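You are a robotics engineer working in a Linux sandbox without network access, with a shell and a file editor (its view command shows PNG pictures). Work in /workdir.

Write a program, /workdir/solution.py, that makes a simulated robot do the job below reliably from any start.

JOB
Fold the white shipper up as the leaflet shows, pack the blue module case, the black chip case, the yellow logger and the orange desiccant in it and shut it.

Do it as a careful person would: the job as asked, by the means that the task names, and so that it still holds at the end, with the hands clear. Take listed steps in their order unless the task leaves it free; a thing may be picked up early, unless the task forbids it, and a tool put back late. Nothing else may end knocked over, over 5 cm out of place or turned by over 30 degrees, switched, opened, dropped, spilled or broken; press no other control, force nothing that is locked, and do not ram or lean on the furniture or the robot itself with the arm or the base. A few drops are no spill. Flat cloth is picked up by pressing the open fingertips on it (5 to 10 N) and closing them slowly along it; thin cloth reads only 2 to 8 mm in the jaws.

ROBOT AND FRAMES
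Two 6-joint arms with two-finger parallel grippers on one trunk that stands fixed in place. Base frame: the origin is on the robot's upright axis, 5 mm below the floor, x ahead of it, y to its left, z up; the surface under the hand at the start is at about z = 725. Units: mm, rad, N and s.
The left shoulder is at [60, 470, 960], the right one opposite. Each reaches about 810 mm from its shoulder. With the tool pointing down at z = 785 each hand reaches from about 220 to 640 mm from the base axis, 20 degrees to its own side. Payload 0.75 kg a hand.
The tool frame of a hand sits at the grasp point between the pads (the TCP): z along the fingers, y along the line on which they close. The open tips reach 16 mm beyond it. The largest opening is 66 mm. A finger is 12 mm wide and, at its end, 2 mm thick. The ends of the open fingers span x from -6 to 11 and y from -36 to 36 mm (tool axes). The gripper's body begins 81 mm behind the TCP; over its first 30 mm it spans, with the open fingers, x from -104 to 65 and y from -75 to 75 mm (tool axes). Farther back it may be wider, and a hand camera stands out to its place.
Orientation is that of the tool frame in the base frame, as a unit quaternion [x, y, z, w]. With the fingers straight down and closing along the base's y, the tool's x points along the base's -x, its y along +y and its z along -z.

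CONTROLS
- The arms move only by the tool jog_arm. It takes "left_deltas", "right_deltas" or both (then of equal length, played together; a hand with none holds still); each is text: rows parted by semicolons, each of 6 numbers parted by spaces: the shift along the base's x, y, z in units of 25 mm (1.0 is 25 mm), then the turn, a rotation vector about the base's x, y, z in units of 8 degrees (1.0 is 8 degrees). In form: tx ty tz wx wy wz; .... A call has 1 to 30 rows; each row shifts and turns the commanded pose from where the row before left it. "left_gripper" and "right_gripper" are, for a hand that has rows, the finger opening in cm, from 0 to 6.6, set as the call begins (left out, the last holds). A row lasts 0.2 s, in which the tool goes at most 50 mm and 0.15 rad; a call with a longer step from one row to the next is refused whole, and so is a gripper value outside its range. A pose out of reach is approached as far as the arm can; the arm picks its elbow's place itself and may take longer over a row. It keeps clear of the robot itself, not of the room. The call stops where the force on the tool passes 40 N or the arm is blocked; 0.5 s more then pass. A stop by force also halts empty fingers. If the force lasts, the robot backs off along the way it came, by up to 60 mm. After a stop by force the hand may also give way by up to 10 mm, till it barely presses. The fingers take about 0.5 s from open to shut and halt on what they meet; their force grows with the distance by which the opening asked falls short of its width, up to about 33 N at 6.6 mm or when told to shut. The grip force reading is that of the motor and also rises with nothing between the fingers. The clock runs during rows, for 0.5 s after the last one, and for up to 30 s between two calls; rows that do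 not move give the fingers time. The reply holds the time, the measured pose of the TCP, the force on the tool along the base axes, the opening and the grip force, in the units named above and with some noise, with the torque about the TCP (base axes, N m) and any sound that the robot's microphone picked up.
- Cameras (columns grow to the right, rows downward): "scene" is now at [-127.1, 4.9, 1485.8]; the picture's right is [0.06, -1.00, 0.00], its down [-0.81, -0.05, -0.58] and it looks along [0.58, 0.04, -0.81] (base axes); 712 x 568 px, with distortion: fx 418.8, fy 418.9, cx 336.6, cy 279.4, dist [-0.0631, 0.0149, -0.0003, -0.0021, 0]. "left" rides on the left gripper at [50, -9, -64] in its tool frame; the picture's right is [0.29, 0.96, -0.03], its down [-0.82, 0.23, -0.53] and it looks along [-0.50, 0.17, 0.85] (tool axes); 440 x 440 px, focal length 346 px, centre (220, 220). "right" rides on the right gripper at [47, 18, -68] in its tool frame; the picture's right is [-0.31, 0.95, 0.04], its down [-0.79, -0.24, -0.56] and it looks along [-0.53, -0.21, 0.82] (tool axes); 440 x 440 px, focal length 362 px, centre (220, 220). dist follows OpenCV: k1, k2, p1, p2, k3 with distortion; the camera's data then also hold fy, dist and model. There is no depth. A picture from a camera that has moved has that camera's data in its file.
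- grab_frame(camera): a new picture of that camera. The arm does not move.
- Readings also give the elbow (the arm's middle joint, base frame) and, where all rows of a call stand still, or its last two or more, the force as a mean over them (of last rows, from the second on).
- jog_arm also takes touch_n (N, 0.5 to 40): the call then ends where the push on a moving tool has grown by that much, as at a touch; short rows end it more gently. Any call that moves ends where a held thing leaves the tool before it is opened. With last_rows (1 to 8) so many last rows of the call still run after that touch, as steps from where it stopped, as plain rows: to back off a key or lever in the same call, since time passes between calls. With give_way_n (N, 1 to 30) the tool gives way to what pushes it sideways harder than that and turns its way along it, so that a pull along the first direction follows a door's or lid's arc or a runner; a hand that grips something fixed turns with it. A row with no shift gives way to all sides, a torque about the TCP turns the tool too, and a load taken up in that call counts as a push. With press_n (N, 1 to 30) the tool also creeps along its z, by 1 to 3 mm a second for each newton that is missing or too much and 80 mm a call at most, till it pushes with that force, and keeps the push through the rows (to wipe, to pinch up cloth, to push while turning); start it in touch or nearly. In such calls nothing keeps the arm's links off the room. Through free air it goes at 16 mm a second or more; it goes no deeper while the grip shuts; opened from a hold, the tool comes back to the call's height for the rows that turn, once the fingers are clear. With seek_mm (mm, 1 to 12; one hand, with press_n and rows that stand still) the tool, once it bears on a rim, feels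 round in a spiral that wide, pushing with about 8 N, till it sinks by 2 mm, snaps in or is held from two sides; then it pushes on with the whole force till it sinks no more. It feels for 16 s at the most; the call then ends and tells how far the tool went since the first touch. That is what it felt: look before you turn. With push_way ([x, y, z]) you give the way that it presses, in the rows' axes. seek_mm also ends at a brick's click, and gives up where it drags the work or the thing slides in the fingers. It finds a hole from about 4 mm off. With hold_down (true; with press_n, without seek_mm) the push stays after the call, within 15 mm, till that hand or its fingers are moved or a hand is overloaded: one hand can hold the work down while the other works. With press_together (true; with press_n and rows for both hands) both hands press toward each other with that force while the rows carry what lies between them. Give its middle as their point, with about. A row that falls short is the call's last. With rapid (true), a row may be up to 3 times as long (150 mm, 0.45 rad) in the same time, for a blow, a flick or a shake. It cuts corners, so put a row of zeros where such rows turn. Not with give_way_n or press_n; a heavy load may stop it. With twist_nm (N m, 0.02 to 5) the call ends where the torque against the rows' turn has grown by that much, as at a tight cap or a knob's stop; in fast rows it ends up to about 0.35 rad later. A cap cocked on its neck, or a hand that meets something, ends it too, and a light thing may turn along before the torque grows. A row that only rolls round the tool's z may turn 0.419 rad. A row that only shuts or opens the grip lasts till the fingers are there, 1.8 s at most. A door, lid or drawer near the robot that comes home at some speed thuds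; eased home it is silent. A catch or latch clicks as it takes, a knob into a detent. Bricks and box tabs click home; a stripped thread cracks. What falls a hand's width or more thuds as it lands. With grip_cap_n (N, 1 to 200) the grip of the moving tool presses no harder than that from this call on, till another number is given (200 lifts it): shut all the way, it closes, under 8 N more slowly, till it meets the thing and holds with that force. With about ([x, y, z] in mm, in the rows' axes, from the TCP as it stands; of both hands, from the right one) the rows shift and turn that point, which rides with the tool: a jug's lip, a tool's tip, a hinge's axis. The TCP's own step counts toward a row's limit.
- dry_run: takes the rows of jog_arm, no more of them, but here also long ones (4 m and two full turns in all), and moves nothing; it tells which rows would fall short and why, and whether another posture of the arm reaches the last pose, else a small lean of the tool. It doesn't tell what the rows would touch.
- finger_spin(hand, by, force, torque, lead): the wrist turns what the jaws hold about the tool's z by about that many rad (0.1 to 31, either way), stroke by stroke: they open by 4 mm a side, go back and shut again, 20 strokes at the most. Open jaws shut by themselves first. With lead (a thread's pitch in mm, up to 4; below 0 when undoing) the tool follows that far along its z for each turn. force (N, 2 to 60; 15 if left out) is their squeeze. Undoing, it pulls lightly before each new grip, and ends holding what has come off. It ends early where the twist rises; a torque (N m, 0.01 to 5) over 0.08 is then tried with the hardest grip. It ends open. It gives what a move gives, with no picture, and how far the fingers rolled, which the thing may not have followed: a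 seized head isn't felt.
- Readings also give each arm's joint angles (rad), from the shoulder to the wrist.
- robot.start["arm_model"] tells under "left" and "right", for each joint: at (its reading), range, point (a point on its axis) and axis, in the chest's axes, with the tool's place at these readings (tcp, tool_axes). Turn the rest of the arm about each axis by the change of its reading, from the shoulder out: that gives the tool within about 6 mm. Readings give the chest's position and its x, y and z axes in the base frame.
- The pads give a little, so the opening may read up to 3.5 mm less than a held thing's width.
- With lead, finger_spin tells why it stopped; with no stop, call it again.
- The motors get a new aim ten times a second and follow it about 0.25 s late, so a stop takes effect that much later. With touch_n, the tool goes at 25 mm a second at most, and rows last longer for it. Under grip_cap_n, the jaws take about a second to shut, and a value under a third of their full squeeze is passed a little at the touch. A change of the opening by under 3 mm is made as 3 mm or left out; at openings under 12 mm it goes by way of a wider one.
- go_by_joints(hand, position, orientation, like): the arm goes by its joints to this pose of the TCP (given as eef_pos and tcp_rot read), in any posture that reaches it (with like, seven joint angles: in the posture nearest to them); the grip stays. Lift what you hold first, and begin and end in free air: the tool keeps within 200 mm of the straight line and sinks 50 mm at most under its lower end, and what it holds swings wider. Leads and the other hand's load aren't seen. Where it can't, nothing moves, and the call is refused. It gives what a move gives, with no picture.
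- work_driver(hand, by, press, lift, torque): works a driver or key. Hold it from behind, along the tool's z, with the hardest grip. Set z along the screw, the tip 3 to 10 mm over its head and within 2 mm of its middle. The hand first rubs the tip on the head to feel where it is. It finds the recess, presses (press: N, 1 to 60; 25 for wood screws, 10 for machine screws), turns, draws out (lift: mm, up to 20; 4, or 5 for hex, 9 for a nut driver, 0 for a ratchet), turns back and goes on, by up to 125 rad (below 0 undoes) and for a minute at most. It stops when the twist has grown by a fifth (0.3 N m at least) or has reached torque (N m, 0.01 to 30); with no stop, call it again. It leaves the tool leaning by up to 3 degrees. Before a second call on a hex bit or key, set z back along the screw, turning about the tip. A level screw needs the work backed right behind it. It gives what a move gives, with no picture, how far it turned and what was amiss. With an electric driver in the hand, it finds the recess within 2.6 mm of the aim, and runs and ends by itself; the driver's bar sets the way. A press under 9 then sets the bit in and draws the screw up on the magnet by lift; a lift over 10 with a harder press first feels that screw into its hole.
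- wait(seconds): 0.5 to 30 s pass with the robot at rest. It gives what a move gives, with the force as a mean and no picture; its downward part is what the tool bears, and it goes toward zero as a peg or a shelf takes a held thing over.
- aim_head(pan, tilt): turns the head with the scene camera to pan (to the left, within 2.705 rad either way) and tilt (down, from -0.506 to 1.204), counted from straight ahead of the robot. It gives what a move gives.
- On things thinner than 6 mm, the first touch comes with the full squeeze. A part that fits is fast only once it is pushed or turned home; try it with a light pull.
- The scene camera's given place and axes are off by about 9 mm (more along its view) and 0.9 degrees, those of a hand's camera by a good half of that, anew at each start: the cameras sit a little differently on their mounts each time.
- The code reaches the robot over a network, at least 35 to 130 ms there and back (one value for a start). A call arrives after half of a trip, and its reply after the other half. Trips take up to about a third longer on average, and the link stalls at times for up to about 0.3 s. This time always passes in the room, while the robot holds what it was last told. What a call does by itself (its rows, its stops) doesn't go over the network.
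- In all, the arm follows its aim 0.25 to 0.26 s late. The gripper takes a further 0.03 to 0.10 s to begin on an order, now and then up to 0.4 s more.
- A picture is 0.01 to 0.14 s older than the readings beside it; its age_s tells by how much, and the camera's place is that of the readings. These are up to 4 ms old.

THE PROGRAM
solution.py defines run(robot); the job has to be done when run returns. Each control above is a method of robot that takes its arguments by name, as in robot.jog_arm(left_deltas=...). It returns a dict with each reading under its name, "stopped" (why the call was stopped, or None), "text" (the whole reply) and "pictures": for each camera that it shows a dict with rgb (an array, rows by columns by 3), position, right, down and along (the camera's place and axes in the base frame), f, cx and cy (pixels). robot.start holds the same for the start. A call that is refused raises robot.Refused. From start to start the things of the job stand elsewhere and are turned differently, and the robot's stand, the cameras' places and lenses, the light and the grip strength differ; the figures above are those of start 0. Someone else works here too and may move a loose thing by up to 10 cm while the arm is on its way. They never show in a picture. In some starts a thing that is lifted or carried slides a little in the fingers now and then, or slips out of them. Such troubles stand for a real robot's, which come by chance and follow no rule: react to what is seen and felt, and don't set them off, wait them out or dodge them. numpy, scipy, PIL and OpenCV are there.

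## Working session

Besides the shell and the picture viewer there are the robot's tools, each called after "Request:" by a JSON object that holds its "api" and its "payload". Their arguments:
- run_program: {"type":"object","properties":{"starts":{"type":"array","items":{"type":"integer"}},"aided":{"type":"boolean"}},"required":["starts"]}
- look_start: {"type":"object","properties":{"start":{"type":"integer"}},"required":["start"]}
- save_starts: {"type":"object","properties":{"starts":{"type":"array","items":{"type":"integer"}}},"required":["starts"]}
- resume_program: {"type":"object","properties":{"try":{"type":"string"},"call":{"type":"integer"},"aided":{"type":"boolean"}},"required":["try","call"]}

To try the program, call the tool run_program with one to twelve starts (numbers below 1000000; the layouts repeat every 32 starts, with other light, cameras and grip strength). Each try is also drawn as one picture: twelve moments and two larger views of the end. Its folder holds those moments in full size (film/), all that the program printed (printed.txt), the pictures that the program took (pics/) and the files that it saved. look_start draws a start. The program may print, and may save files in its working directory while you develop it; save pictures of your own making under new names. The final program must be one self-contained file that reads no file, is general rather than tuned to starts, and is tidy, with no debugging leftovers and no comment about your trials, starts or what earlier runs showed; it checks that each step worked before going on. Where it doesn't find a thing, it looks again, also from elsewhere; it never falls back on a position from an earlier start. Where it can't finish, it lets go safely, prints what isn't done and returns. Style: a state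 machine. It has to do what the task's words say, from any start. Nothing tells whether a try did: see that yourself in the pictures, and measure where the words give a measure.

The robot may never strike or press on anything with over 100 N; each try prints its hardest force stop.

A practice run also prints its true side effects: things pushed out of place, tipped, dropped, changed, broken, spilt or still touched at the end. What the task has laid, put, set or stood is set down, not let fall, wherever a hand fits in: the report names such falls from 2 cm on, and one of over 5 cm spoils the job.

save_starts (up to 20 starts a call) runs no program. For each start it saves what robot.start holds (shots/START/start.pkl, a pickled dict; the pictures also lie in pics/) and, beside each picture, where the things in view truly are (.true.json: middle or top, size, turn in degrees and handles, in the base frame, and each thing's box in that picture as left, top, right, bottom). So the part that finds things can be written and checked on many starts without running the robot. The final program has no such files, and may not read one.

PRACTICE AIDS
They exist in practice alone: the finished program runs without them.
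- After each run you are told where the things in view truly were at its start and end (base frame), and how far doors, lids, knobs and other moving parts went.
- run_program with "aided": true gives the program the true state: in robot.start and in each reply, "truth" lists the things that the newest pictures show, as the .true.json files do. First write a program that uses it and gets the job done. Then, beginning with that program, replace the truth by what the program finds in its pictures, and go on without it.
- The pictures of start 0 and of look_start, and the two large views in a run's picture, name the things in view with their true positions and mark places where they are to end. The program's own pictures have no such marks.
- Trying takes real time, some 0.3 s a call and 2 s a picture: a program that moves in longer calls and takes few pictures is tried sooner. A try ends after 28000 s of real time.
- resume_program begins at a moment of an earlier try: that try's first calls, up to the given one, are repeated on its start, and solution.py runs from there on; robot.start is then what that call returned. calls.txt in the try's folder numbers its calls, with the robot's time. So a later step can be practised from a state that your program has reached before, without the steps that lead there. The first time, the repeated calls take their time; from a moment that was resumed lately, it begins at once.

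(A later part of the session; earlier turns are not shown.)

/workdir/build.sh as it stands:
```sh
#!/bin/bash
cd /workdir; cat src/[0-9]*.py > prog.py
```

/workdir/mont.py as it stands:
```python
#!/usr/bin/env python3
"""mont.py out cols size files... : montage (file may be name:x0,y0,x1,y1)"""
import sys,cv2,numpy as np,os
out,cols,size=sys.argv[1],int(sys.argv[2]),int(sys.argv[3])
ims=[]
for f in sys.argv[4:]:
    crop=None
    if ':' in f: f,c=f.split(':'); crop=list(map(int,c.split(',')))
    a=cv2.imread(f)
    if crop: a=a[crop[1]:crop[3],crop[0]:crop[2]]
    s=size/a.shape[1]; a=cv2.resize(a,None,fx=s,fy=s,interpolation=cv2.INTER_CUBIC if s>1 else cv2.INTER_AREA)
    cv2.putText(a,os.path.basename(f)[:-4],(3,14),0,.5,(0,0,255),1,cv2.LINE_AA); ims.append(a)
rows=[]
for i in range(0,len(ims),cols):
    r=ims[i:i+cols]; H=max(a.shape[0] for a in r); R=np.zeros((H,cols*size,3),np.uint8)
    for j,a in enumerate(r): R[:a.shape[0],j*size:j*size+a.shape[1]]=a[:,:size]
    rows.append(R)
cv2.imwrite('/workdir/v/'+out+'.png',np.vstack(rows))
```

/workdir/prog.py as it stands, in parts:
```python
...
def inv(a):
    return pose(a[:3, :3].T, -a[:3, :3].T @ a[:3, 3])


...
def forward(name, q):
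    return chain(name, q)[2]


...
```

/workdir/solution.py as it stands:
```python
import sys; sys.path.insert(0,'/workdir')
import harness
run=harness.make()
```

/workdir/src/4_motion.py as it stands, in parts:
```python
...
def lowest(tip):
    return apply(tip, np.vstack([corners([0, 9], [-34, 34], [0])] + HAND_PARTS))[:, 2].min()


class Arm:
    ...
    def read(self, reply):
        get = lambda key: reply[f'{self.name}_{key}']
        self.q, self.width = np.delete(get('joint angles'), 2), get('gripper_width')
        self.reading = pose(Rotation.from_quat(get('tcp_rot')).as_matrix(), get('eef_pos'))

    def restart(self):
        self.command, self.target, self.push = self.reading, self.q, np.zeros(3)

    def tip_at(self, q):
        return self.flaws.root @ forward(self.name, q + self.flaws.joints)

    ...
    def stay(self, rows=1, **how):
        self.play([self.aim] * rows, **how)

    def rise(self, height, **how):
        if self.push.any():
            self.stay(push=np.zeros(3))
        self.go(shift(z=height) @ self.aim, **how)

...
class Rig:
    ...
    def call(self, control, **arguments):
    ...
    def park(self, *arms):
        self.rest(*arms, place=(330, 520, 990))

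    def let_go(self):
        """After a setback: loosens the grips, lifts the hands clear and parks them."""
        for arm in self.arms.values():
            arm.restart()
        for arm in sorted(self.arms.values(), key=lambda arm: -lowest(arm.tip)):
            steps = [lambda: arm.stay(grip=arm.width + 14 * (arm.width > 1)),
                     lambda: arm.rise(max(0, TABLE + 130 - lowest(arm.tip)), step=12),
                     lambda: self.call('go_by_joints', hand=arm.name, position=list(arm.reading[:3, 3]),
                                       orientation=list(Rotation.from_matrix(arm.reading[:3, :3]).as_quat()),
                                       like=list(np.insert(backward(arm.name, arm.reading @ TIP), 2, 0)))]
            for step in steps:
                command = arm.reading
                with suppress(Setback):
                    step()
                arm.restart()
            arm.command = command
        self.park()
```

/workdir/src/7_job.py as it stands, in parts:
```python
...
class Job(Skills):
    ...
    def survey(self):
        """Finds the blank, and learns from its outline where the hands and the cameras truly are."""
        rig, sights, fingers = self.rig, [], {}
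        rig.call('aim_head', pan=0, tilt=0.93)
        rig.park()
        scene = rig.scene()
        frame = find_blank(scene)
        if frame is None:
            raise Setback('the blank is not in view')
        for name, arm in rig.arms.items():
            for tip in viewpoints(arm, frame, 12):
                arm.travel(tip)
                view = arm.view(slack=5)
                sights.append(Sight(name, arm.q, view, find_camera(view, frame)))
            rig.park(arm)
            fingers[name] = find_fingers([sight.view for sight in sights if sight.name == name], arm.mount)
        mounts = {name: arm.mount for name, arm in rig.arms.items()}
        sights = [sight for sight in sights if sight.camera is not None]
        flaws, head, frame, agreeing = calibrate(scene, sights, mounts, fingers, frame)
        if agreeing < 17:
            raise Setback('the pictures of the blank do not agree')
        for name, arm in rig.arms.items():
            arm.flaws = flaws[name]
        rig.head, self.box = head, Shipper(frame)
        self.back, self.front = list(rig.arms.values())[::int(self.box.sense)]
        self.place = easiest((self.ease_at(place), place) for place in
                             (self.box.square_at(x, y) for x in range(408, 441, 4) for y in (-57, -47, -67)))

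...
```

```bash
cd /workdir && cat harness.py sol.sh last.sh; ls runs | tail -8; ls runs/061_start7
```

```text
"""dev harness: logs estimates against the truth, pickles the state before each step"""
import prog,pickle,traceback,time,os
from prog import *
np.set_printoptions(precision=1,suppress=True,linewidth=170)
ORDER=['survey','clear','square','sides','ears','front_wall','lock','wings','back_wall','square','pack','shut']
ab=lambda n:''.join(w[0] for w in n.split())
class Spy:
    def __init__(s,robot,n):
        s.r=robot;s.start=robot.start;s.Refused=robot.Refused;s.n=n;s.tr={};s.now={};s.clock=0;s.log=[];s.job=None;s.out=open('out.txt','w');s.pics=0
    def say(s,*a): print(*a,file=s.out,flush=True)
    def __getattr__(s,k):
        def f(**kw):
            try: r=getattr(s.r,k)(**kw)
            except s.Refused as e: s.say('  REFUSED',str(e)[:150]);raise
            s.n+=1;s.clock=r.get('clock',s.clock)
            if k=='grab_frame':
                s.now={t['name'].replace('white shipper','').strip():t for t in r.get('truth') or []};s.tr.update(s.now);s.pics+=1
            else:
                x=[l for l in r['text'].split('\n') if not l.startswith(('left_','right_','chest','head','clock','stops so')) and 'joints allow' not in l]
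                if x: s.say('  !!',s.n,str(x)[:170])
                for a in s.job.rig.arms.values():
                    if a.name+'_deltas' in kw: s.log.append(dict(n=s.n,h=a.name,asked=backward(a.name,a.command@TIP),target=a.target,q=np.delete(r[a.name+'_joint angles'],2),drift=a.drift,push=a.push,F=r[a.name+'_ft_force'],w=r[a.name+'_gripper_width'],rows=kw[a.name+'_deltas'].count(';')+1,flaws=a.flaws,B=s.job.box and s.job.box.frame,where=[(f.name,f.lineno) for f in traceback.extract_stack() if f.filename.endswith('prog.py')]))
            return r
        return f
def tname(n,sense):
    n=n.replace('far','right' if sense>0 else 'left').replace('near','left' if sense>0 else 'right').replace('wing','lid wing')
    return 'lid flap' if n=='flap' else n
def watch(spy):
    look,fi=Skills.look,prog.find_item
    def look2(j):
        loose=[n for n in NAMES if n in j.box.loose];before=pickle.loads(pickle.dumps(j.box));sc=j.rig.scene;V=[];j.rig.scene=lambda:V.append(sc()) or V[-1];share=0
        try: share=look(j);return share
        finally:
            del j.rig.scene;b=j.box;v=V[-1];t=spy.now.get('');T={n:spy.now[tname(n,b.sense)]['now'] for n in NAMES if tname(n,b.sense) in spy.now}
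            if t and not hasattr(j,'bias'): j.bias=b.frame[:2,3]-t['centre'][:2]
            u=v.pixels(apply(inv(v.camera)@b.frame,[0,50,30])).astype(int);cv2.imwrite(f'p{spy.n:03d}.png',v.rgb[max(0,u[1]-110):u[1]+100,max(0,u[0]-150):u[0]+150,::-1])
            pickle.dump((v,before,T,t,getattr(j,'bias',0)),open(f'look{spy.n:03d}.pkl','wb'))
            e=b.frame[:2,3]-t['centre'][:2]-j.bias if t else np.zeros(2);show=[n for n in NAMES if n in loose or abs(T.get(n,b.folds[n])-b.folds[n])>8]
            if loose or norm(e)>2.5 or share<.7: spy.say('  look',spy.n,'%.2f'%share,*([e] if norm(e)>2 else []),*[f"{ab(n)}={b.folds[n]:.0f}"+(f"/{T[n]:.0f}" if n in T else '') for n in show])
    def fi2(v,name,floor,mid,span,scale):
        it=fi(v,name,floor,mid,span,scale);t=spy.now.get(name)
        if scale<1:
            cv2.imwrite(f'p{spy.n:03d}h.png',v.rgb[::-1,::-1,::-1]);pickle.dump((v,name,floor,mid,span,scale,t),open(f'item{spy.n:03d}.pkl','wb'))
        if it is None or scale<1: spy.say('  item',spy.n,name[:5],*([None] if it is None else [it.place[:2].round()]+(['err',it.place[:2]-t['centre'][:2],round((it.yaw-t['yaw']+90)%180-90),it.size-t['size'][:2]] if t else [it.size])))
        return it
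    Skills.look,prog.find_item=look2,fi2
def make(first=0,last=99,src=None,tries=1,then=None):
    def run(robot):
        j,n=pickle.load(open(f'/workdir/runs/{src}/s{first}.pkl','rb')) if src else (None,0)
        spy=Spy(robot,n);watch(spy)
        if j is None: j=Job(spy)
        spy.job=j;k=first;left=tries
        while k<min(last+1,len(ORDER)):
            j.rig.robot=None;pickle.dump((j,spy.n),open(f's{k}.pkl','wb'));j.rig.robot=spy;spy.say(k,ORDER[k],'call',spy.n)
            try: getattr(j,ORDER[k])();k+=1
            except Setback as e:
                spy.say('  SETBACK',spy.n,str(e)[:90],[(f.name,f.lineno) for f in traceback.extract_tb(e.__traceback__)][1:4]);left-=1
                for c in ('scene','left','right'): cv2.imwrite(f'p{spy.n:03d}x{c[0]}.png',j.rig.picture(c)['rgb'][...,::-1])
                if left<=0: break
                try: j.rig.let_go();j.look()
                except Exception: spy.say(traceback.format_exc()[-300:]);break
            except Exception: spy.say(traceback.format_exc()[-500:]);break
        else:
            j.rig.robot=None;pickle.dump((j,spy.n),open(f's{k}.pkl','wb'));j.rig.robot=spy;spy.say(k,'END call',spy.n,'clock',spy.clock)
            try: then and then(j,spy)
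            except Exception: spy.say(traceback.format_exc()[-500:])
        pickle.dump(spy.log,open('log.pkl','wb'))
    return run
#!/bin/bash
# sol.sh "first,last,src,tries" : write the dev solution.py
cd /workdir; ./build.sh; printf "import sys; sys.path.insert(0,'/workdir')\nimport harness\nrun=harness.make($1)\n" > solution.py
#!/bin/bash
# last.sh [cols size] : show out.txt of the newest run and montage its p*.png
rm -f /workdir/v/a.png; d=$(ls -d /workdir/runs/*/ | tail -1); cd $d; echo $d; cat out.txt; ls p[0-9]*.png >/dev/null 2>&1 && /workdir/mont.py a ${1:-4} ${2:-330} p[0-9]*.png
grep MARK out.txt | while read a n c t; do echo "$n -> call $(grep " $t s" calls.txt | tail -1)"; done
060_start0
060_start10
060_start18
060_start19
060_start22
060_start28
061_start10
061_start7
calls.txt
film
film.png
log.pkl
look061.pkl
look063.pkl
look073.pkl
look075.pkl
look085.pkl
look087.pkl
look097.pkl
out.txt
p061.png
p063.png
p073.png
p075.png
p085.png
p087.png
p097.png
p097xs.png
p098xl.png
p099xr.png
pics
printed.txt
s0.pkl
s1.pkl
s2.pkl
solution.py
```

```bash
cd /workdir && cat runs/061_start7/out.txt; cat > lg.py <<'E'
#!/usr/bin/env python3
"""lg.py run first last : per call, in the box frame: aim, measured tip, width, force"""
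import sys,pickle,glob
sys.path.insert(0,'/workdir')
from prog import *
np.set_printoptions(precision=1,suppress=True,linewidth=190)
d=sorted(glob.glob('/workdir/runs/'+sys.argv[1]+'*'))[-1];L=pickle.load(open(d+'/log.pkl','rb'))
for e in L:
    if not int(sys.argv[2])<=e['n']<=int(sys.argv[3]): continue
    f=e['flaws'];B=inv(e['B']) if e['B'] is not None else np.eye(4)
    T=lambda q:B@f.root@forward(e['h'],q+f.joints)
    w=[x for x in e['where'] if x[0] not in('call','play','go','stay')][-1]
    print(e['n'],e['h'][0],w[0][:7],'aim',T(e['target'])[:3,3],'off',T(e['q'])[:3,3]-T(e['target'])[:3,3],'ask',(T(e['asked'])[:3,3]-T(e['target'])[:3,3]).round().astype(int),'w',e['w'],'F',(B[:3,:3]@e['F']).round().astype(int),*(['dq',((e['asked']-e['q'])*1000).round().astype(int),e['drift'].astype(int)] if len(sys.argv)>4 else []))
E
chmod +x lg.py; ./lg.py 061_start7 59 85 1; grep -n "def pinch" -A32 dev2.py | head -90
```

```text
0 survey call 0
1 clear call 57
2 square call 59
  look 73 1.00 ns=-0/0
  look 85 1.00 ns=-0/0
  look 97 1.00 ns=-0/0
  SETBACK 97 the near side does not come up [('square', 1295), ('start_fold', 1074)]
60 l rest aim [-17.6 407.6 184.3] off [ 1.5 -4.7  6.3] ask [ 2 -4  0] w 65.9 F [ 1 -1  3] dq [  8  11   9 -19 -16  23] [ 1  1  1  1 -1  1]
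60 r rest aim [-145.1 -260.3  184.3] off [5.1 1.7 7. ] ask [3 1 0] w 65.9 F [1 1 3] dq [ 11   6  19 -19 -23  17] [ 1  1  1 -1 -1  1]
62 r travel aim [-124.5  -55.    73.8] off [1.8 1.8 5.6] ask [4 6 4] w 65.9 F [-4 -3  2] dq [ 12   3   4 -20 -35  24] [ 1  1 -1  1 -1 -1]
64 r land aim [-124.5  -55.     1.8] off [3.9 2.4 7.6] ask [5 5 3] w 65.9 F [-1 -2  3] dq [ 15   9   3 -25 -33  27] [ 1  1 -1  1 -1 -1]
65 r pinch aim [-124.5  -55.     1.8] off [1.2 0.5 2.1] ask [ -9  -6 -15] w 65.9 F [ 0  0 17] dq [ 11  29  22 -20 -27  30] [ 1  1 -1  1 -1 -1]
66 r pinch aim [-120.9  -55.     2.5] off [-1.6 -0.5  2.1] ask [ -8 -10 -15] w 56.6 F [-4 -1 17] dq [  2  33  13 -32 -19  34] [-1  1 -1 -1  1 -1]
67 r pinch aim [-116.7  -55.    19.3] off [ 2.6 -0.1  0.1] ask [  0 -12 -17] w 48.4 F [-2  2 16] dq [ -8  19  24 -26 -33  10] [-1  1 -1  1  1  1]
68 r pinch aim [-116.7  -55.    19.3] off [ 3.  -2.6  1.8] ask [ 3 -2 -1] w 49.8 F [1 1 2] dq [  4  -6  16  -6 -25  -4] [-1  1 -1  1  1  1]
69 r pinch aim [-116.7  -55.    21.3] off [ 4.3  0.9 10.6] ask [10  4 20] w 54.7 F [ 4  3 -5] dq [  4 -32  13  -4 -25  -6] [-1 -1 -1  1  1  1]
70 r pinch aim [-125.2  -55.    41.3] off [4.3 1.6 9.9] ask [ 7  5 16] w 54.7 F [ 8  5 -4] dq [ 14 -28  17 -18 -33  10] [ 1 -1  1 -1 -1  1]
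71 r pinch aim [-127.2  -55.    80. ] off [ 5.9  4.9 11.5] ask [ 6  6 16] w 65.8 F [ 5  4 -3] dq [ 12 -23  24 -27 -36  27] [ 1 -1  1 -1 -1  1]
72 r rest aim [-145.  -260.3  184.3] off [ 4.9  1.6 11.8] ask [ 4 -1 10] w 65.8 F [ 6  2 -1] dq [  2  -7  14 -15 -12  15] [-1 -1  1 -1  1  1]
74 r travel aim [-127.5  -55.    73.8] off [1.9 1.7 6.7] ask [4 6 4] w 65.8 F [-4 -4  2] dq [ 14   7   2 -24 -34  28] [ 1  1 -1  1 -1 -1]
76 r land aim [-127.5  -55.     1.8] off [3.3 2.6 7.5] ask [4 5 3] w 65.8 F [-2 -2  4] dq [ 14   9   4 -27 -36  30] [ 1  1 -1  1 -1 -1]
77 r pinch aim [-127.5  -55.     1.8] off [2.  0.3 2.5] ask [ -9  -6 -14] w 65.9 F [ 1  0 19] dq [ 14  31  18 -31 -21  38] [ 1  1 -1  1 -1 -1]
78 r pinch aim [-122.4  -55.     2.5] off [-3.4 -0.2  2.1] ask [ -8 -10 -15] w 52.8 F [-6 -3 21] dq [ -1  32  17 -28 -31  26] [-1  1 -1 -1  1 -1]
79 r pinch aim [-120.8  -55.    18.4] off [ 2.9 -0.9 -0.5] ask [  1 -11 -16] w 44.5 F [-3  2 17] dq [ -6  21  17 -26 -27  10] [-1  1 -1  1  1  1]
80 r pinch aim [-120.8  -55.    18.4] off [ 3.4 -1.7  1.1] ask [ 3 -2 -1] w 45.6 F [1 1 1] dq [  3  -4  12  -7 -17   1] [-1  1 -1  1  1  1]
81 r pinch aim [-120.8  -55.    20.4] off [3.  0.5 8.9] ask [10  5 19] w 50.5 F [ 1  1 -4] dq [  5 -35  11  -7 -26  -4] [-1 -1 -1  1  1  1]
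82 r pinch aim [-130.5  -55.    41.3] off [4.6 3.4 9.9] ask [ 7  5 15] w 50.5 F [ 8  4 -4] dq [ 12 -31  23 -19 -37   8] [ 1 -1  1 -1 -1  1]
83 r pinch aim [-132.5  -55.    80. ] off [3.9 4.6 9.9] ask [ 6  6 15] w 65.7 F [ 7  5 -3] dq [ 11 -25  21 -29 -39  28] [ 1 -1  1 -1 -1  1]
84 r rest aim [-142.6 -258.7  184.3] off [ 6.5  1.7 11.9] ask [ 4 -1 10] w 65.7 F [ 5  2 -1] dq [  4 -11  19 -17 -12  13] [-1 -1  1 -1  1  1]
18:def pinch(g,h,f,L=49,roll=35,cap=12,P=20,to=None):
19-    a=62-L;w=lambda p:a*np.cos(D(p))+np.sqrt(L**2-(a*np.sin(D(p)))**2)
20-    g.go(**{h:[f.at(-a,80,-2,33),f.at(-a,12,-2,33)],h+'_gripper':6.6},step=35)
21-    g.go(**{h:f.at(-a,3.5,-2,33)},step=3)
22-    g.play(**{h:[f.at(-a,3.5,-2,33)]*4,h+'_push':[0,0,-P]},tag='press')
23-    g.play(**{h:[f.at(-a,3.5,-2,31.5)]*3+[f.at(-a,3.5,p,w(p)/2) for p in np.arange(0,roll+.1,2.5)],h+'_gripper':0},grip_cap_n=cap,tag='roll');g.pic(h)
24-    if to is not None:
25-        g.play(**{h:line(g.H[h].aim,f.at(-1,7,roll,24),2.5),h+'_push':[0,0,0]},tag='lift');g.pic(h)
26-        g.play(**{h:[b@inv(f.B)@g.H[h].aim for b in line(f.B,to,8,.03)]},tag='carry');g.pic(h);f.B=to;a=1
27-    g.play(**{h:[g.H[h].aim]*2,h+'_push':[0,0,0],h+'_gripper':min(6.6,g.H[h].w/10+.5)})
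28-    g.go(**{h:f.at(-a,30,roll-15,33)})
29-    g.go(**{h:f.at(-a,80,0,33),h+'_gripper':6.6},grip_cap_n=200);g.pic(h)
30-def push(g,h,f,a0,a1,r=38,lam=37,L=49,dwell=10,roll=0):
31-    f.R0=rv(D(roll)*f.ax)@f.R0;f.p=f.p-[0,0,20*np.sin(D(roll))]
32-    dz=4;arc=lambda a:f.at(r*np.cos(D(a))+1.5*np.sin(D(a)),1.5+r*np.sin(D(a))-1.5*np.cos(D(a))+dz,0,-26)
33-    u=L*np.cos(D(a0));z=max(7,r*np.sin(D(a0))-6)+dz;H=g.H[h]
34-    g.go(**{h:[f.at(u+9,80,0,-26),f.at(u+9,z,0,-26)],h+"_gripper":5.2},step=25)
35-    g.play(**{h:line(H.aim,f.at(u-3,z,0,-26),4)+[arc(a) for a in np.arange(a0+5,a1+.1,5)]});a=a1
36-    for i in range(6):
37-        p=app(inv(g.B),H.tip[:3,3])-f.p;m=np.degrees(np.arctan2(p[2]-dz-1.5,p@f.u+26))+2.4;say('  cmd',a,'meas',round(m,1),'r',np.hypot(p[2]-dz-1.5,p@f.u+26).round(),H.F)
38-        if m>a1-2: break
39-        b=a+min(12,a1-m);g.play(**{h:[arc(x) for x in np.linspace(a,b,3)]});a=b
40-    g.robot.wait(seconds=dwell);g.pic(h)
41-    g.play(**{h:[arc(a) for a in np.arange(a,70,-7)]})
42-    g.go(**{h:sh(g.H[h].aim,[0,0,45])})
43-def ear(g,h,sx,sy,a1,r=42,z=17,by=33,dwell=9,a0=0):
44-    def arc(a,gap=3):
45-        c,s=np.cos(D(a)),np.sin(D(a));R=lean(AZ[h],by,AZ[h])
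46-        return g.B@pose(R,np.array([sx*(101.5-r*s+gap*c-27),sy*(83.2+r*c+(gap+3)*s),z]))
47-    g.go(**{h:[sh(arc(a0,28),[0,0,60]),arc(a0,28)],h+'_gripper':5.4},step=25)
48-    g.play(**{h:line(arc(a0,28),arc(a0),6)+[arc(a) for a in np.arange(a0,a1+.1,7.5)]},tag='ear');g.robot.wait(seconds=dwell);g.pic(h)
49-    g.play(**{h:[arc(a,6) for a in np.arange(a1,65,-12)]})
50-    g.go(**{h:sh(g.H[h].aim,[0,0,60])})
--
66:def pinch2(g,h,f,L=49,a=10,roll=35,cap=12,P=20,r0=-2):
67-    H=g.H[h]
68-    def now():
69-        T=inv(g.B)@H.tip;z=T[:3,2];phi=np.degrees(np.arctan2(z@f.u,-z[2]));p=T[:3,3]-f.p
70-        return np.array([p@f.u-H.w/2*np.cos(D(phi)),p[2]-H.w/2*np.sin(D(phi)),phi,H.w])
71-    g.go(**{h:[f.at(-a,80,r0,33),f.at(-a,12,r0,33)],h+'_gripper':6.6},step=35)
72-    g.go(**{h:f.at(-a,3.5,r0,33)},step=3);say('down',now())
73-    g.play(**{h:[f.at(-a,3.5,r0,33)]*4,h+'_push':[0,0,-P]});say('press',now())
74-    g.play(**{h:[f.at(-a,3.5,r0,x) for x in (32,(33+(L+a)/2)/2,(L+a)/2)],h+'_gripper':(L+a-6)/10},grip_cap_n=24);say('shut',now())
75-    u=now()[0];a=H.w-L;w=lambda p:a*np.cos(D(p))+np.sqrt(L**2-(a*np.sin(D(p)))**2)
76-    g.play(**{h:[f.at(u,3.5,p,w(p)/2) for p in np.arange(0,roll+.1,2.5)],h+'_gripper':(H.w-7)/10},grip_cap_n=cap);say('roll',now());g.pic(h)
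77-    g.play(**{h:[H.aim],h+'_push':[0,0,-6]});say('eased',now())
78-    g.play(**{h:[sh(H.aim,[0,0,2])],h+'_push':[0,0,0],h+'_gripper':min(6.6,g.H[h].w/10+.5)})
79-    g.go(**{h:f.at(u,30,roll-15,33)})
80-    g.go(**{h:f.at(u,80,0,33),h+'_gripper':6.6},grip_cap_n=200)
81-def lidT(bw,l,lf=None):
82-    T=np.eye(4)
83-    for y,a in ((86.5,bw),(135.7,l),(298.5,lf)):
84-        if a is not None: R=rx(D(a));p=np.array([0,y,1.5]);T=T@pose(R,p-R@p)
85-    return T
```

```bash
cd /workdir && grep -n "go_by_joints" -B6 -A6 dev1.py | head -50; python3 - <<'E'
import re
s=open('/workdir/src/4_motion.py').read()
s=s.replace('''    def tip_at(self, q):''','''    def sync(self):
        """Gives the arm an absolute pose, so that the one to which the rows add up is known."""
        command = self.reading
        self.rig.call('go_by_joints', hand=self.name, position=command[:3, 3].tolist(),
                      orientation=Rotation.from_matrix(command[:3, :3]).as_quat().tolist(),
                      like=np.insert(self.q, 2, 0).tolist())
        self.restart()
        self.command = command

    def tip_at(self, q):''')
a=s.index("            steps = [lambda: arm.stay(grip=arm.width + 14")
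s=s[:a]+'''            for step in (lambda: arm.stay(grip=arm.width + 14 * (arm.width > 1)),
                         lambda: arm.rise(max(0, TABLE + 130 - lowest(arm.tip)), step=12)):
                with suppress(Setback):
                    step()
                arm.restart()
        for arm in self.arms.values():
            arm.sync()
        self.park()
'''
open('/workdir/src/4_motion.py','w').write(s)
s=open('/workdir/src/7_job.py').read()
s=s.replace('''        rig.call('aim_head', pan=0, tilt=0.93)
''','''        rig.call('aim_head', pan=0, tilt=0.93)
        for arm in rig.arms.values():
            arm.sync()
''')
open('/workdir/src/7_job.py','w').write(s)
E
./sol.sh "0,3"
```

```text
54-        x=[l for l in r['text'].split('\n') if not l.startswith(('left_','right_','chest','head','clock')) and 'joints allow' not in l and not l.startswith('stop')]
55-        if r['stopped']:
56-            for H in s.H.values(): H.cmd=Tof(r,H.h)
57-        if x or r['stopped']: say('  !!',r['stopped'],x)
58-    def jump(s,h,T):
59-        H=s.H[h];q=H.joints(T);C=fk(h,q)
60:        s.took(s.robot.go_by_joints(hand=h,position=list(C[:3,3]),orientation=list(Rot.from_matrix(C[:3,:3]).as_quat()),like=list(np.insert(q,2,0))))
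61-        H.cmd=C;H.aim=T;s.log.append(dict(kind='jump',h=h,qc=[q],q=H.q,r=s.r))
62-    def play(s,fresh=False,tag=None,**to):
63-        for h in SIGN:
64-            if h+'_push' in to: s.H[h].next=s.B[:3,:3]@np.array(to.pop(h+'_push'),float)
65-        kw={k:to.pop(k) for k in list(to) if k not in SIGN}
66-        n=max(map(len,to.values()))
```

Request:
{"api": "run_program", "payload": {"starts": [7,10], "aided": true}}

```text
start 7: the program ran to its end; ended at 384 s after 166 calls; force stops 1, the hardest at 40 N; side effects: shipper is still touched; shipper left side is still touched; picture: runs/062_start7/film.png
truly, at the start (base frame, mm): white shipper middle [443.0, -56.0, 717.0], turned 11.0 degrees; blue module case middle [545.0, -388.0, 723.0], turned -109.0 degrees; white shipper inside top [443.0, -55.0, 718.0], turned 11.0 degrees; black chip case middle [335.0, 446.0, 724.0], turned 71.0 degrees; yellow logger middle [459.0, -474.0, 724.0], turned 98.0 degrees; orange desiccant middle [458.0, 402.0, 724.0], turned -28.0 degrees; white shipper left front ear middle [340.0, -190.0, 717.0], turned to -0.0 degrees (shut 90.0, open 0.0); white shipper front wall middle [463.0, -166.0, 717.0], turned to -0.0 degrees (shut 90.0, open 0.0); white shipper wall top middle [469.0, -193.0, 717.0], turned to -0.0 degrees (shut 90.0, open 0.0); white shipper inner wall middle [474.0, -220.0, 717.0], turned to -0.0 degrees (shut 90.0, open 0.0); white shipper left side middle [319.0, -80.0, 717.0], turned to 0.0 degrees (shut 90.0, open 0.0); white shipper lid middle [403.0, 157.0, 717.0], turned to 0.0 degrees (shut 90.0, open 0.0); white shipper lid flap middle [384.0, 257.0, 717.0], turned to 0.0 degrees (shut 90.0, open 0.0); white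 shipper left lid wing middle [288.0, 139.0, 717.0], turned to 0.0 degrees (shut 90.0, open 0.0); white shipper back wall middle [422.0, 53.0, 717.0], turned to -0.0 degrees (shut 90.0, open 0.0); white shipper right lid wing middle [516.0, 182.0, 717.0], turned to 0.0 degrees (shut 90.0, open 0.0)
truly, at the end (base frame, mm): white shipper middle [415.0, -65.0, 717.0], turned -5.0 degrees; blue module case middle [545.0, -388.0, 723.0], turned -109.0 degrees; white shipper inside top [415.0, -64.0, 718.0], turned -5.0 degrees; black chip case middle [335.0, 446.0, 724.0], turned 71.0 degrees; yellow logger middle [459.0, -474.0, 724.0], turned 98.0 degrees; orange desiccant middle [458.0, 402.0, 724.0], turned -28.0 degrees; white shipper left side middle [337.0, -59.0, 726.0], turned to 157.9 degrees (shut 90.0, open 0.0); white shipper back wall middle [425.0, 45.0, 717.0], turned to 0.0 degrees (shut 90.0, open 0.0); white shipper left front ear middle [318.0, -150.0, 752.0], turned to -71.5 degrees (shut 90.0, open 0.0); white shipper front wall middle [405.0, -176.0, 717.0], turned to 0.3 degrees (shut 90.0, open 0.0); white shipper left back ear middle [335.0, 34.0, 750.0], turned to -71.5 degrees (shut 90.0, open 0.0); white shipper right side middle [519.0, -75.0, 741.0], turned to 83.6 degrees (shut 90.0, open 0.0); white shipper wall top middle [403.0, -204.0, 717.0], turned to -0.0 degrees (shut 90.0, open 0.0); white shipper inner wall middle [401.0, -231.0, 717.0], turned to -0.0 degrees (shut 90.0, open 0.0); white shipper right front ear middle [511.0, -187.0, 741.0], turned to -3.3 degrees (shut 90.0, open 0.0); white shipper lid middle [434.0, 151.0, 717.0], turned to -0.0 degrees (shut 90.0, open 0.0)
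truly, parts that move: white shipper left front ear turns from 90 (shut) to 0 (open) degrees: -0 at the start, -78.9 to -0 on the way, -71.5 at the end; white shipper front wall turns from 90 (shut) to 0 (open) degrees: -0 at the start, -0 to 0.3 on the way, 0.3 at the end; white shipper wall top turns from 90 (shut) to 0 (open) degrees: -0 at the start, -0 to -0 on the way, -0 at the end; white shipper inner wall turns from 90 (shut) to 0 (open) degrees: -0 at the start, -0 to -0 on the way, -0 at the end; white shipper left side turns from 90 (shut) to 0 (open) degrees: 0 at the start, 0 to 161.9 on the way, 157.9 at the end; white shipper lid turns from 90 (shut) to 0 (open) degrees: 0 at the start, 0 to 0.1 on the way, -0 at the end; white shipper lid flap turns from 90 (shut) to 0 (open) degrees: 0 at the start, 0 to 0 on the way, 0 at the end; white shipper left lid wing turns from 90 (shut) to 0 (open) degrees: 0 at the start, 0 to 0.1 on the way, 0.1 at the end

start 10: the program ran to its end; ended at 283 s after 140 calls; force stops 0; side effects: none; picture: runs/062_start10/film.png
truly, at the start (base frame, mm): white shipper middle [477.0, 22.0, 716.0], turned 179.0 degrees; blue module case middle [531.0, 472.0, 723.0], turned 70.0 degrees; white shipper inside top [477.0, 20.0, 717.0], turned 179.0 degrees; black chip case middle [321.0, -405.0, 723.0], turned -74.0 degrees; yellow logger middle [259.0, -496.0, 723.0], turned -22.0 degrees; orange desiccant middle [506.0, 309.0, 724.0], turned 175.0 degrees; white shipper right front ear middle [353.0, 136.0, 716.0], turned to -0.0 degrees (shut 90.0, open 0.0); white shipper wall top middle [479.0, 161.0, 716.0], turned to -0.0 degrees (shut 90.0, open 0.0); white shipper front wall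 middle [479.0, 133.0, 716.0], turned to -0.0 degrees (shut 90.0, open 0.0); white shipper inner wall middle [480.0, 188.0, 716.0], turned to -0.0 degrees (shut 90.0, open 0.0); white shipper right side middle [351.0, 24.0, 716.0], turned to 0.0 degrees (shut 90.0, open 0.0); white shipper right lid wing middle [357.0, -197.0, 716.0], turned to 0.0 degrees (shut 90.0, open 0.0); white shipper lid middle [473.0, -196.0, 716.0], turned to 0.0 degrees (shut 90.0, open 0.0); white shipper right back ear middle [349.0, -87.0, 716.0], turned to 0.0 degrees (shut 90.0, open 0.0); white shipper left front ear middle [605.0, 132.0, 716.0], turned to -0.0 degrees (shut 90.0, open 0.0); white shipper lid flap middle [471.0, -297.0, 716.0], turned to 0.0 degrees (shut 90.0, open 0.0)
truly, at the end (base frame, mm): white shipper middle [411.0, 64.0, 716.0], turned -178.0 degrees; blue module case middle [531.0, 472.0, 723.0], turned 70.0 degrees; white shipper inside top [411.0, 62.0, 717.0], turned -178.0 degrees; black chip case middle [321.0, -405.0, 723.0], turned -74.0 degrees; yellow logger middle [259.0, -496.0, 723.0], turned -22.0 degrees; orange desiccant middle [506.0, 309.0, 724.0], turned 175.0 degrees; white shipper lid flap middle [424.0, -254.0, 716.0], turned to 0.0 degrees (shut 90.0, open 0.0); white shipper inner wall middle [405.0, 231.0, 716.0], turned to -0.0 degrees (shut 90.0, open 0.0); white shipper wall top middle [406.0, 203.0, 716.0], turned to -0.0 degrees (shut 90.0, open 0.0); white shipper right front ear middle [289.0, 172.0, 734.0], turned to -0.0 degrees (shut 90.0, open 0.0); white shipper right lid wing middle [304.0, -161.0, 716.0], turned to 0.0 degrees (shut 90.0, open 0.0); white shipper front wall middle [407.0, 175.0, 716.0], turned to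 0.2 degrees (shut 90.0, open 0.0); white shipper lid middle [420.0, -153.0, 716.0], turned to 0.0 degrees (shut 90.0, open 0.0); white shipper left front ear middle [533.0, 181.0, 716.0], turned to 0.5 degrees (shut 90.0, open 0.0); white shipper left lid wing middle [536.0, -152.0, 716.0], turned to 0.5 degrees (shut 90.0, open 0.0); white shipper right back ear middle [298.0, -51.0, 734.0], turned to 0.0 degrees (shut 90.0, open 0.0)
truly, parts that move: white shipper right front ear turns from 90 (shut) to 0 (open) degrees: -0 at the start, -0 to -0 on the way, -0 at the end; white shipper wall top turns from 90 (shut) to 0 (open) degrees: -0 at the start, -0 to -0 on the way, -0 at the end; white shipper front wall turns from 90 (shut) to 0 (open) degrees: -0 at the start, -0 to 0.6 on the way, 0.2 at the end; white shipper inner wall turns from 90 (shut) to 0 (open) degrees: -0 at the start, -0 to -0 on the way, -0 at the end; white shipper right side turns from 90 (shut) to 0 (open) degrees: 0 at the start, 0 to 89 on the way, 47.7 at the end; white shipper right lid wing turns from 90 (shut) to 0 (open) degrees: 0 at the start, 0 to 0 on the way, 0 at the end; white shipper lid turns from 90 (shut) to 0 (open) degrees: 0 at the start, 0 to 0.1 on the way, 0 at the end; white shipper right back ear turns from 90 (shut) to 0 (open) degrees: 0 at the start, 0 to 0 on the way, 0 at the end
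```

```bash
cd /workdir; cat runs/062_start7/out.txt runs/062_start10/out.txt; ./mont.py a 6 260 runs/062_start7/p1[0-9]*.png
```

```text
0 survey call 0
1 clear call 59
2 square call 61
  look 75 1.00 ns=17/18
  look 84 1.00 ns=44/45
  look 93 1.00 ns=47/48
3 sides call 93
  look 105 1.00 fs=10
  look 117 1.00 fs=22
  look 145 0.94 fs=82/82 ffe=-2/-1 fbe=-14/-1 ns=59/90 nfe=8/-26 nbe=-21/-26
  !! 163 ['stopped in row 4 (right hand): the force on the tool passed its limit at 40 N (the readings are from after the stop); the commanded pose is now the measured one']
  SETBACK 163 stopped in row 4 (right hand): the force on the tool passed its limit at 40 N (the reading [('sides', 1331), ('set_folds', 1314), ('fold', 1329)]
0 survey call 0
1 clear call 58
2 square call 60
  look 74 1.00 ns=16
  look 83 1.00 ns=34/36
  look 92 1.00 ns=44/45
  look 101 1.00 ns=47/48
3 sides call 101
  look 113 1.00 fs=-0
  look 125 1.00 fs=-0
  look 137 1.00 fs=-0
  SETBACK 137 the far side does not come up [('sides', 1325), ('start_fold', 1078)]
```

View /workdir/v/a.png

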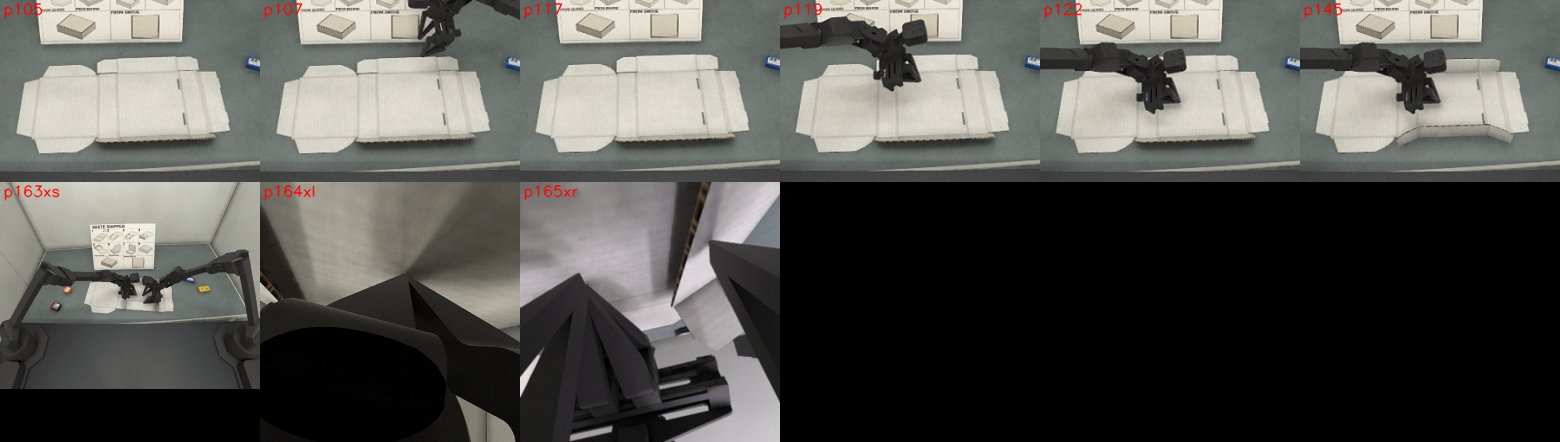

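```bash
cd /workdir && ./lg.py 062_start7 66 70 1; ./lg.py 062_start7 96 100 1;  echo; ./lg.py 062_start10 66 69 1; ./lg.py 062_start10 104 108 1; ./lg.py 062_start10 116 119 1; ./lg.py 062_start10 128 131 1
```

```text
66 r land aim [-124.5  -55.     1.8] off [1.3 1.1 2. ] ask [5 5 3] w 65.8 F [-6 -4  9] dq [  4   1  -8   3 -10   0] [ 1  1 -1  1 -1 -1]
67 r pinch aim [-124.5  -55.     1.8] off [1.5 0.4 1. ] ask [ -9  -6 -15] w 65.7 F [-5 -3 28] dq [  3  32  10   2  -2 -11] [ 1  1 -1  1 -1 -1]
68 r pinch aim [-120.9  -55.     2.5] off [-1.2  0.4  0.7] ask [ -8 -10 -15] w 58.2 F [-7 -3 28] dq [ -8  34   5  -4   6 -10] [-1  1 -1 -1  1 -1]
69 r pinch aim [-116.1  -55.    19.6] off [1.3 0.7 0.2] ask [  0 -12 -17] w 54.3 F [-8 -1 27] dq [-18  31   8 -13 -14  -2] [-1  1 -1  1  1  1]
70 r pinch aim [-116.1  -55.    19.6] off [0.7 1.2 1.2] ask [ 3 -2 -1] w 52.9 F [-2  1  8] dq [-11   1   8   3 -10   0] [-1  1 -1  1  1  1]
96 r land aim [124.5 -30.    1.8] off [2.2 1.4 4.4] ask [ 6  6 10] w 65.9 F [-11  -5   5] dq [  3  -6  -5   8 -10  -8] [ 1  1 -1  1 -1 -1]
97 r pinch aim [124.5 -30.    1.8] off [3.8 1.1 4.9] ask [-11 -13 -32] w 65.9 F [ 8  6 27] dq [  2  37  34 -41 -10 -34] [ 1  1 -1  1 -1 -1]
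98 r pinch aim [120.9 -30.    2.5] off [ 3.8 -0.2  3.9] ask [ -6 -11 -15] w 55.4 F [12  8 13] dq [ -2   8  39 -21  -7 -38] [ 1 -1  1  1 -1 -1]
99 r pinch aim [119.2 -30.   19. ] off [-2.1  0.7  2.1] ask [-10  -8 -15] w 48.2 F [-5 -3 19] dq [  0  18  21  57 -12 -63] [ 1 -1  1  1 -1 -1]
100 r pinch aim [119.2 -30.   19. ] off [-1.3  1.   2.9] ask [ 2  3 13] w 49.0 F [1 1 0] dq [  0 -15   2  63   1 -59] [ 1 -1  1  1 -1 -1]

66 l pinch aim [-124.5  -55.     1.8] off [-0.8  2.9  2. ] ask [ -9  -9 -18] w 65.5 F [-4 -5 27] dq [-2 36 12 -3  0 -4] [ 1  1 -1  1 -1 -1]
67 l pinch aim [-120.9  -55.     2.5] off [-2.   2.4  1. ] ask [ -7 -12 -18] w 56.3 F [-4 -4 24] dq [-10  36   7  -5  11   7] [-1  1 -1  1  1 -1]
68 l pinch aim [-117.3  -55.    19.2] off [-0.2  2.3 -0.4] ask [  2 -14 -21] w 51.9 F [-7 -3 25] dq [-21  42  -4 -22   6   6] [-1  1 -1  1  1  1]
69 l pinch aim [-117.3  -55.    19.2] off [-0.7  2.7  0.5] ask [ 4 -3 -1] w 50.4 F [-6 -4 11] dq [-12   2   2  -5   0   4] [-1  1 -1  1  1  1]
104 l land aim [124.5 -55.    1.8] off [1.4 3.1 3.9] ask [ 5  7 10] w 65.7 F [-1 -2  3] dq [  1   2 -25   2   9  -3] [ 1  1 -1  1 -1 -1]
105 l pinch aim [124.5 -55.    1.8] off [0.5 2.9 1.6] ask [ -5  -5 -14] w 65.3 F [ 7  5 16] dq [ -1  21   8 -14   7 -10] [ 1  1 -1  1 -1 -1]
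106 l pinch aim [120.9 -55.    2.5] off [0.  1.9 0.7] ask [-5 -5 -9] w 54.8 F [13  9 12] dq [ -3  11   9  -6  10 -13] [ 1 -1  1  1 -1 -1]
107 l pinch aim [115.5 -55.   18.9] off [-3.7 -0.3 -0.3] ask [-11  -6 -13] w 46.6 F [ 6  5 12] dq [  2  13  15 -13   2  16] [ 1 -1  1 -1 -1  1]
108 l pinch aim [115.5 -55.   18.9] off [-3.2  0.   0. ] ask [ 2  6 13] w 47.9 F [-3 -3  3] dq [  1 -18  -7  -7  -3   6] [ 1 -1  1 -1 -1  1]
116 l land aim [127.5 -55.    1.8] off [-0.4  1.8  2.3] ask [ 5  7 10] w 65.7 F [-8 -5  3] dq [  2   2 -29   0   5  -1] [ 1  1 -1  1 -1 -1]
117 l pinch aim [127.5 -55.    1.8] off [-0.5  1.3  1.6] ask [ -9  -7 -24] w 65.3 F [-6 -3 22] dq [  2  43  -1 -18   6 -10] [ 1  1 -1  1 -1 -1]
118 l pinch aim [122.4 -55.    2.5] off [1.3 1.  1.4] ask [-5 -5 -9] w 51.7 F [14 10 11] dq [ 0 12  8 -9 12 -9] [ 1 -1  1  1 -1 -1]
119 l pinch aim [118.8 -55.   18.2] off [-4.  -1.  -0.5] ask [-11  -6 -13] w 43.0 F [ 3  3 14] dq [ 1 14 13  0 -2  3] [ 1 -1  1 -1 -1  1]
128 l land aim [121.5 -55.    1.8] off [1.4 2.7 4.7] ask [ 5  7 10] w 65.9 F [ 0 -1  3] dq [  2   6 -29   1  11  -4] [ 1  1 -1  1 -1 -1]
129 l pinch aim [121.5 -55.    1.8] off [0.1 1.8 1.7] ask [-10  -8 -25] w 65.7 F [ 2  1 25] dq [  2  45  -3 -19  12  -9] [ 1  1 -1  1 -1 -1]
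130 l pinch aim [119.4 -55.    2.4] off [-0.2  1.2  1.6] ask [-5 -5 -8] w 58.4 F [ 7  5 11] dq [  1  12   8 -13   7 -11] [ 1 -1  1  1 -1 -1]
131 l pinch aim [113.2 -55.   19.7] off [-2.  -2.  -0.2] ask [-10  -6 -12] w 50.0 F [ 6  5 11] dq [ 6 12 16 -7 -1  6] [ 1 -1  1 -1 -1  1]
```

```bash
cd /workdir && sed -n 1,150p src/3_vision.py
```

```text
# ---------------------------------------------------------------- seeing

HEAD_SPREAD = np.array([6, 6, 9, 0.016, 0.016, 0.016])
MOUNT_SPREAD = 0.55 * HEAD_SPREAD


class View:
    """A picture, the pose of its camera and the part of it that the robot does not cover."""

    def __init__(self, picture, camera, parts=()):
        self.rgb, self.camera = np.asarray(picture['rgb']), camera
        self.focal = np.array([picture['f'], picture.get('fy') or picture['f']])
        self.centre = np.array([picture['cx'], picture['cy']]) - 0.5
        self.lens = np.array(picture.get('dist', np.zeros(5)), float)
        self.gray = cv2.GaussianBlur(self.rgb.min(2).astype(np.float32), (0, 0), 0.6) + 5
        free = np.zeros(self.gray.shape, np.uint8)
        free[4:-4, 4:-4] = 1
        for part in parts:
            points = apply(inv(camera), part)
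            ahead = points[points[:, 2] > 10]
            if len(ahead) > 2:
                cv2.fillConvexPoly(free, cv2.convexHull(self.pixels(ahead).astype(np.int32)), 0)
        self.free = free > 0

    def pixels(self, points):
        """Where points of the camera's frame show."""
        x, y = np.moveaxis(points[..., :2] / np.maximum(points[..., 2:], 1), -1, 0)
        if self.lens.any():
            k1, k2, p1, p2, k3 = self.lens
            x, y = x.clip(-2, 2), y.clip(-2, 2)
            r = np.minimum(x * x + y * y, 3)
            x, y = x * k + 2 * p1 * x * y + p2 * (r + 2 * x * x), y * k + 2 * p2 * x * y + p1 * (r + 2 * y * y)
        return np.stack([x, y], -1) * self.focal + self.centre

    def cells(self, pixels):
        rows, columns = self.gray.shape
        whole = np.rint(pixels).astype(int)
        return whole[..., 1].clip(0, rows - 1), whole[..., 0].clip(0, columns - 1)

    def edges(self, seen, folds, only=NAMES):
        """The shipper's borders, where `seen` is its pose in the camera's frame."""
        return shipper_edges(folds, inv(seen)[:3, 3], self.focal[0], only)

    def best(self, candidates, edges, play):
        """The candidate for `seen` that has most card inside the outline and table outside it."""
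        some = np.flatnonzero(edges.step)[::3]
        band = np.array([edges.place[some] + s * play * edges.across[some] for s in (-1, 1)]).reshape(-1, 3)
        level, scores = np.log(cv2.GaussianBlur(self.gray, (0, 0), 1.5)), []
        for batch in np.array_split(candidates, len(candidates) // 1000 + 1):
            cells = self.cells(self.pixels(band @ batch[:, :3, :3].transpose(0, 2, 1) + batch[:, None, :3, 3]))
            inside, outside = np.split(level[cells], 2, 1)
            free = np.logical_and(*np.split(self.free[cells], 2, 1))
            scores.append(((inside - outside).clip(-0.2, 0.35) * free).sum(1))
        return candidates[np.concatenate(scores).argmax()]

    def match(self, seen, edges, reach):
        """For each border point: the edge's pixel, its normal, whether it was found, whether it is in view."""
        at = self.pixels(apply(seen, edges.place))
        normal = unit(self.pixels(apply(seen, edges.place + edges.across)) - at)
        offsets = np.arange(-reach, reach + 0.01, 0.2)
        gray = []
        for side in (-1, 0, 1):
            p = at[:, None] + (offsets + side * edges.breadth[:, None])[..., None] * normal[:, None]
            gray.append(map_coordinates(self.gray, [p[..., 1], p[..., 0]], order=3, prefilter=False))
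        inner, middle, outer = gray
        strength = np.where(edges.step[:, None], inner - outer,
                            (inner + outer) / 2 - middle - 0.3 * np.abs(inner - outer))
        peak = (strength * (1 - 0.3 * (offsets / max(reach, 5)) ** 2)).argmax(1)
        found = at + offsets[peak][:, None] * normal
        shown = self.free[self.cells(at)] & self.free[self.cells(found)]
        clear = strength.max(1) > np.where(edges.step, 0.07, 0.035) * middle.max(1)
        return found, normal, shown & clear & (peak > 0) & (peak < len(offsets) - 1), shown

    def misfit(self, seen, edges, reach):
        """A function of `seen` and the folds: the borders' distances from the edges found near them."""
        found, normal, good, _ = self.match(seen, edges, reach)

        def distances(other, folds=None):
            place = edges.place if folds is None else folded(folds, edges.panel, edges.flat)
            return ((self.pixels(apply(other, place[good])) - found[good]) * normal[good]).sum(1)
        return distances

    def support(self, seen, folds, only=NAMES, reach=1.4):
        """How many border points lie on an edge, and how many are in view."""
        edges = self.edges(seen, folds, only)
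        return tuple(mask.sum() for mask in self.match(seen, edges, reach)[2:])

    def from_above(self, image, middle, span, height, scale):
        """An image of this view, laid out on a level plane: rows along x, columns along y."""
        x, y = np.meshgrid(*[np.arange(m - s, m + s, scale) for m, s in zip(middle, span)], indexing='ij')
        at = self.pixels(apply(inv(self.camera), np.stack([x, y, x * 0 + height], -1))).astype(np.float32)
        return cv2.remap(image, at[..., 0], at[..., 1], cv2.INTER_LINEAR)


def solve(residuals, start, noise):
    """A robust fit of unknowns that are each expected within 1 of zero."""
    def cost(x):
        r = residuals(x) / noise
        return np.r_[np.sign(r) * np.sqrt(np.log1p(r * r)), x]
    return least_squares(cost, start, method='lm', xtol=1e-4, ftol=1e-5).x


def slides(xs, ys, yaws):
    """Every combination of shifts and turns in the table's plane."""
    grid = corners(xs, ys, rad(yaws))
    out = np.tile(np.eye(4), (len(grid), 1, 1))
    out[:, :3, :3], out[:, :2, 3] = turn(grid * [0, 0, 1]), grid[:, :2]
    return out


def around(half, step):
    return np.arange(-half, half + step / 2, step)


def fit_shipper(view, frame, folds, loose=(), only=NAMES):
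    """Refines the shipper's place on the table and the angles of the loose creases."""
    def state(x):
        angles = {name: folds[name] + 5 * d for name, d in zip(loose, x[3:])}
        return frame @ pose(rz(0.04 * x[2]), [8 * x[0], 8 * x[1], 0]), {**folds, **angles}

    def seen(x):
        placed, angles = state(x)
        return inv(view.camera) @ placed, angles

    x = np.zeros(3 + len(loose))
    for reach in (2, 1.4) if loose else (4, 2, 1.4):
        distances = view.misfit(seen(x)[0], view.edges(*seen(x), only), reach)
        x = solve(lambda x: distances(*seen(x)), x, reach / 3)
    return state(x)


def search_shipper(view, frame, folds, span=None, yaws=None, only=NAMES):
    """Looks for the shipper round a place: roughly over a span, if one is given, and then finely."""
    seen = inv(view.camera) @ frame
    if span:
        seen = view.best(seen @ slides(around(span[0], 14), around(span[1], 14), yaws),
                         view.edges(seen, folds, only), 14)
    seen = view.best(seen @ slides(around(16, 4), around(16, 4), around(6, 1)), view.edges(seen, folds, only), 5)
    return fit_shipper(view, view.camera @ seen, folds, only=only)[0]


def find_fold(view, frame, folds, name, only):
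    """The angle of one crease at which the borders of the panels given lie best on edges."""
    angles, scores = np.arange(-50 if 'ear' in name else -2, 135, 2.0), []
    for angle in angles:
        found, shown = view.support(inv(view.camera) @ frame, {**folds, name: angle}, only, 1.0)
        scores.append(found / (shown + 4) - abs(angle - folds[name]) / 400)
    return angles[np.argmax(scores)]
```

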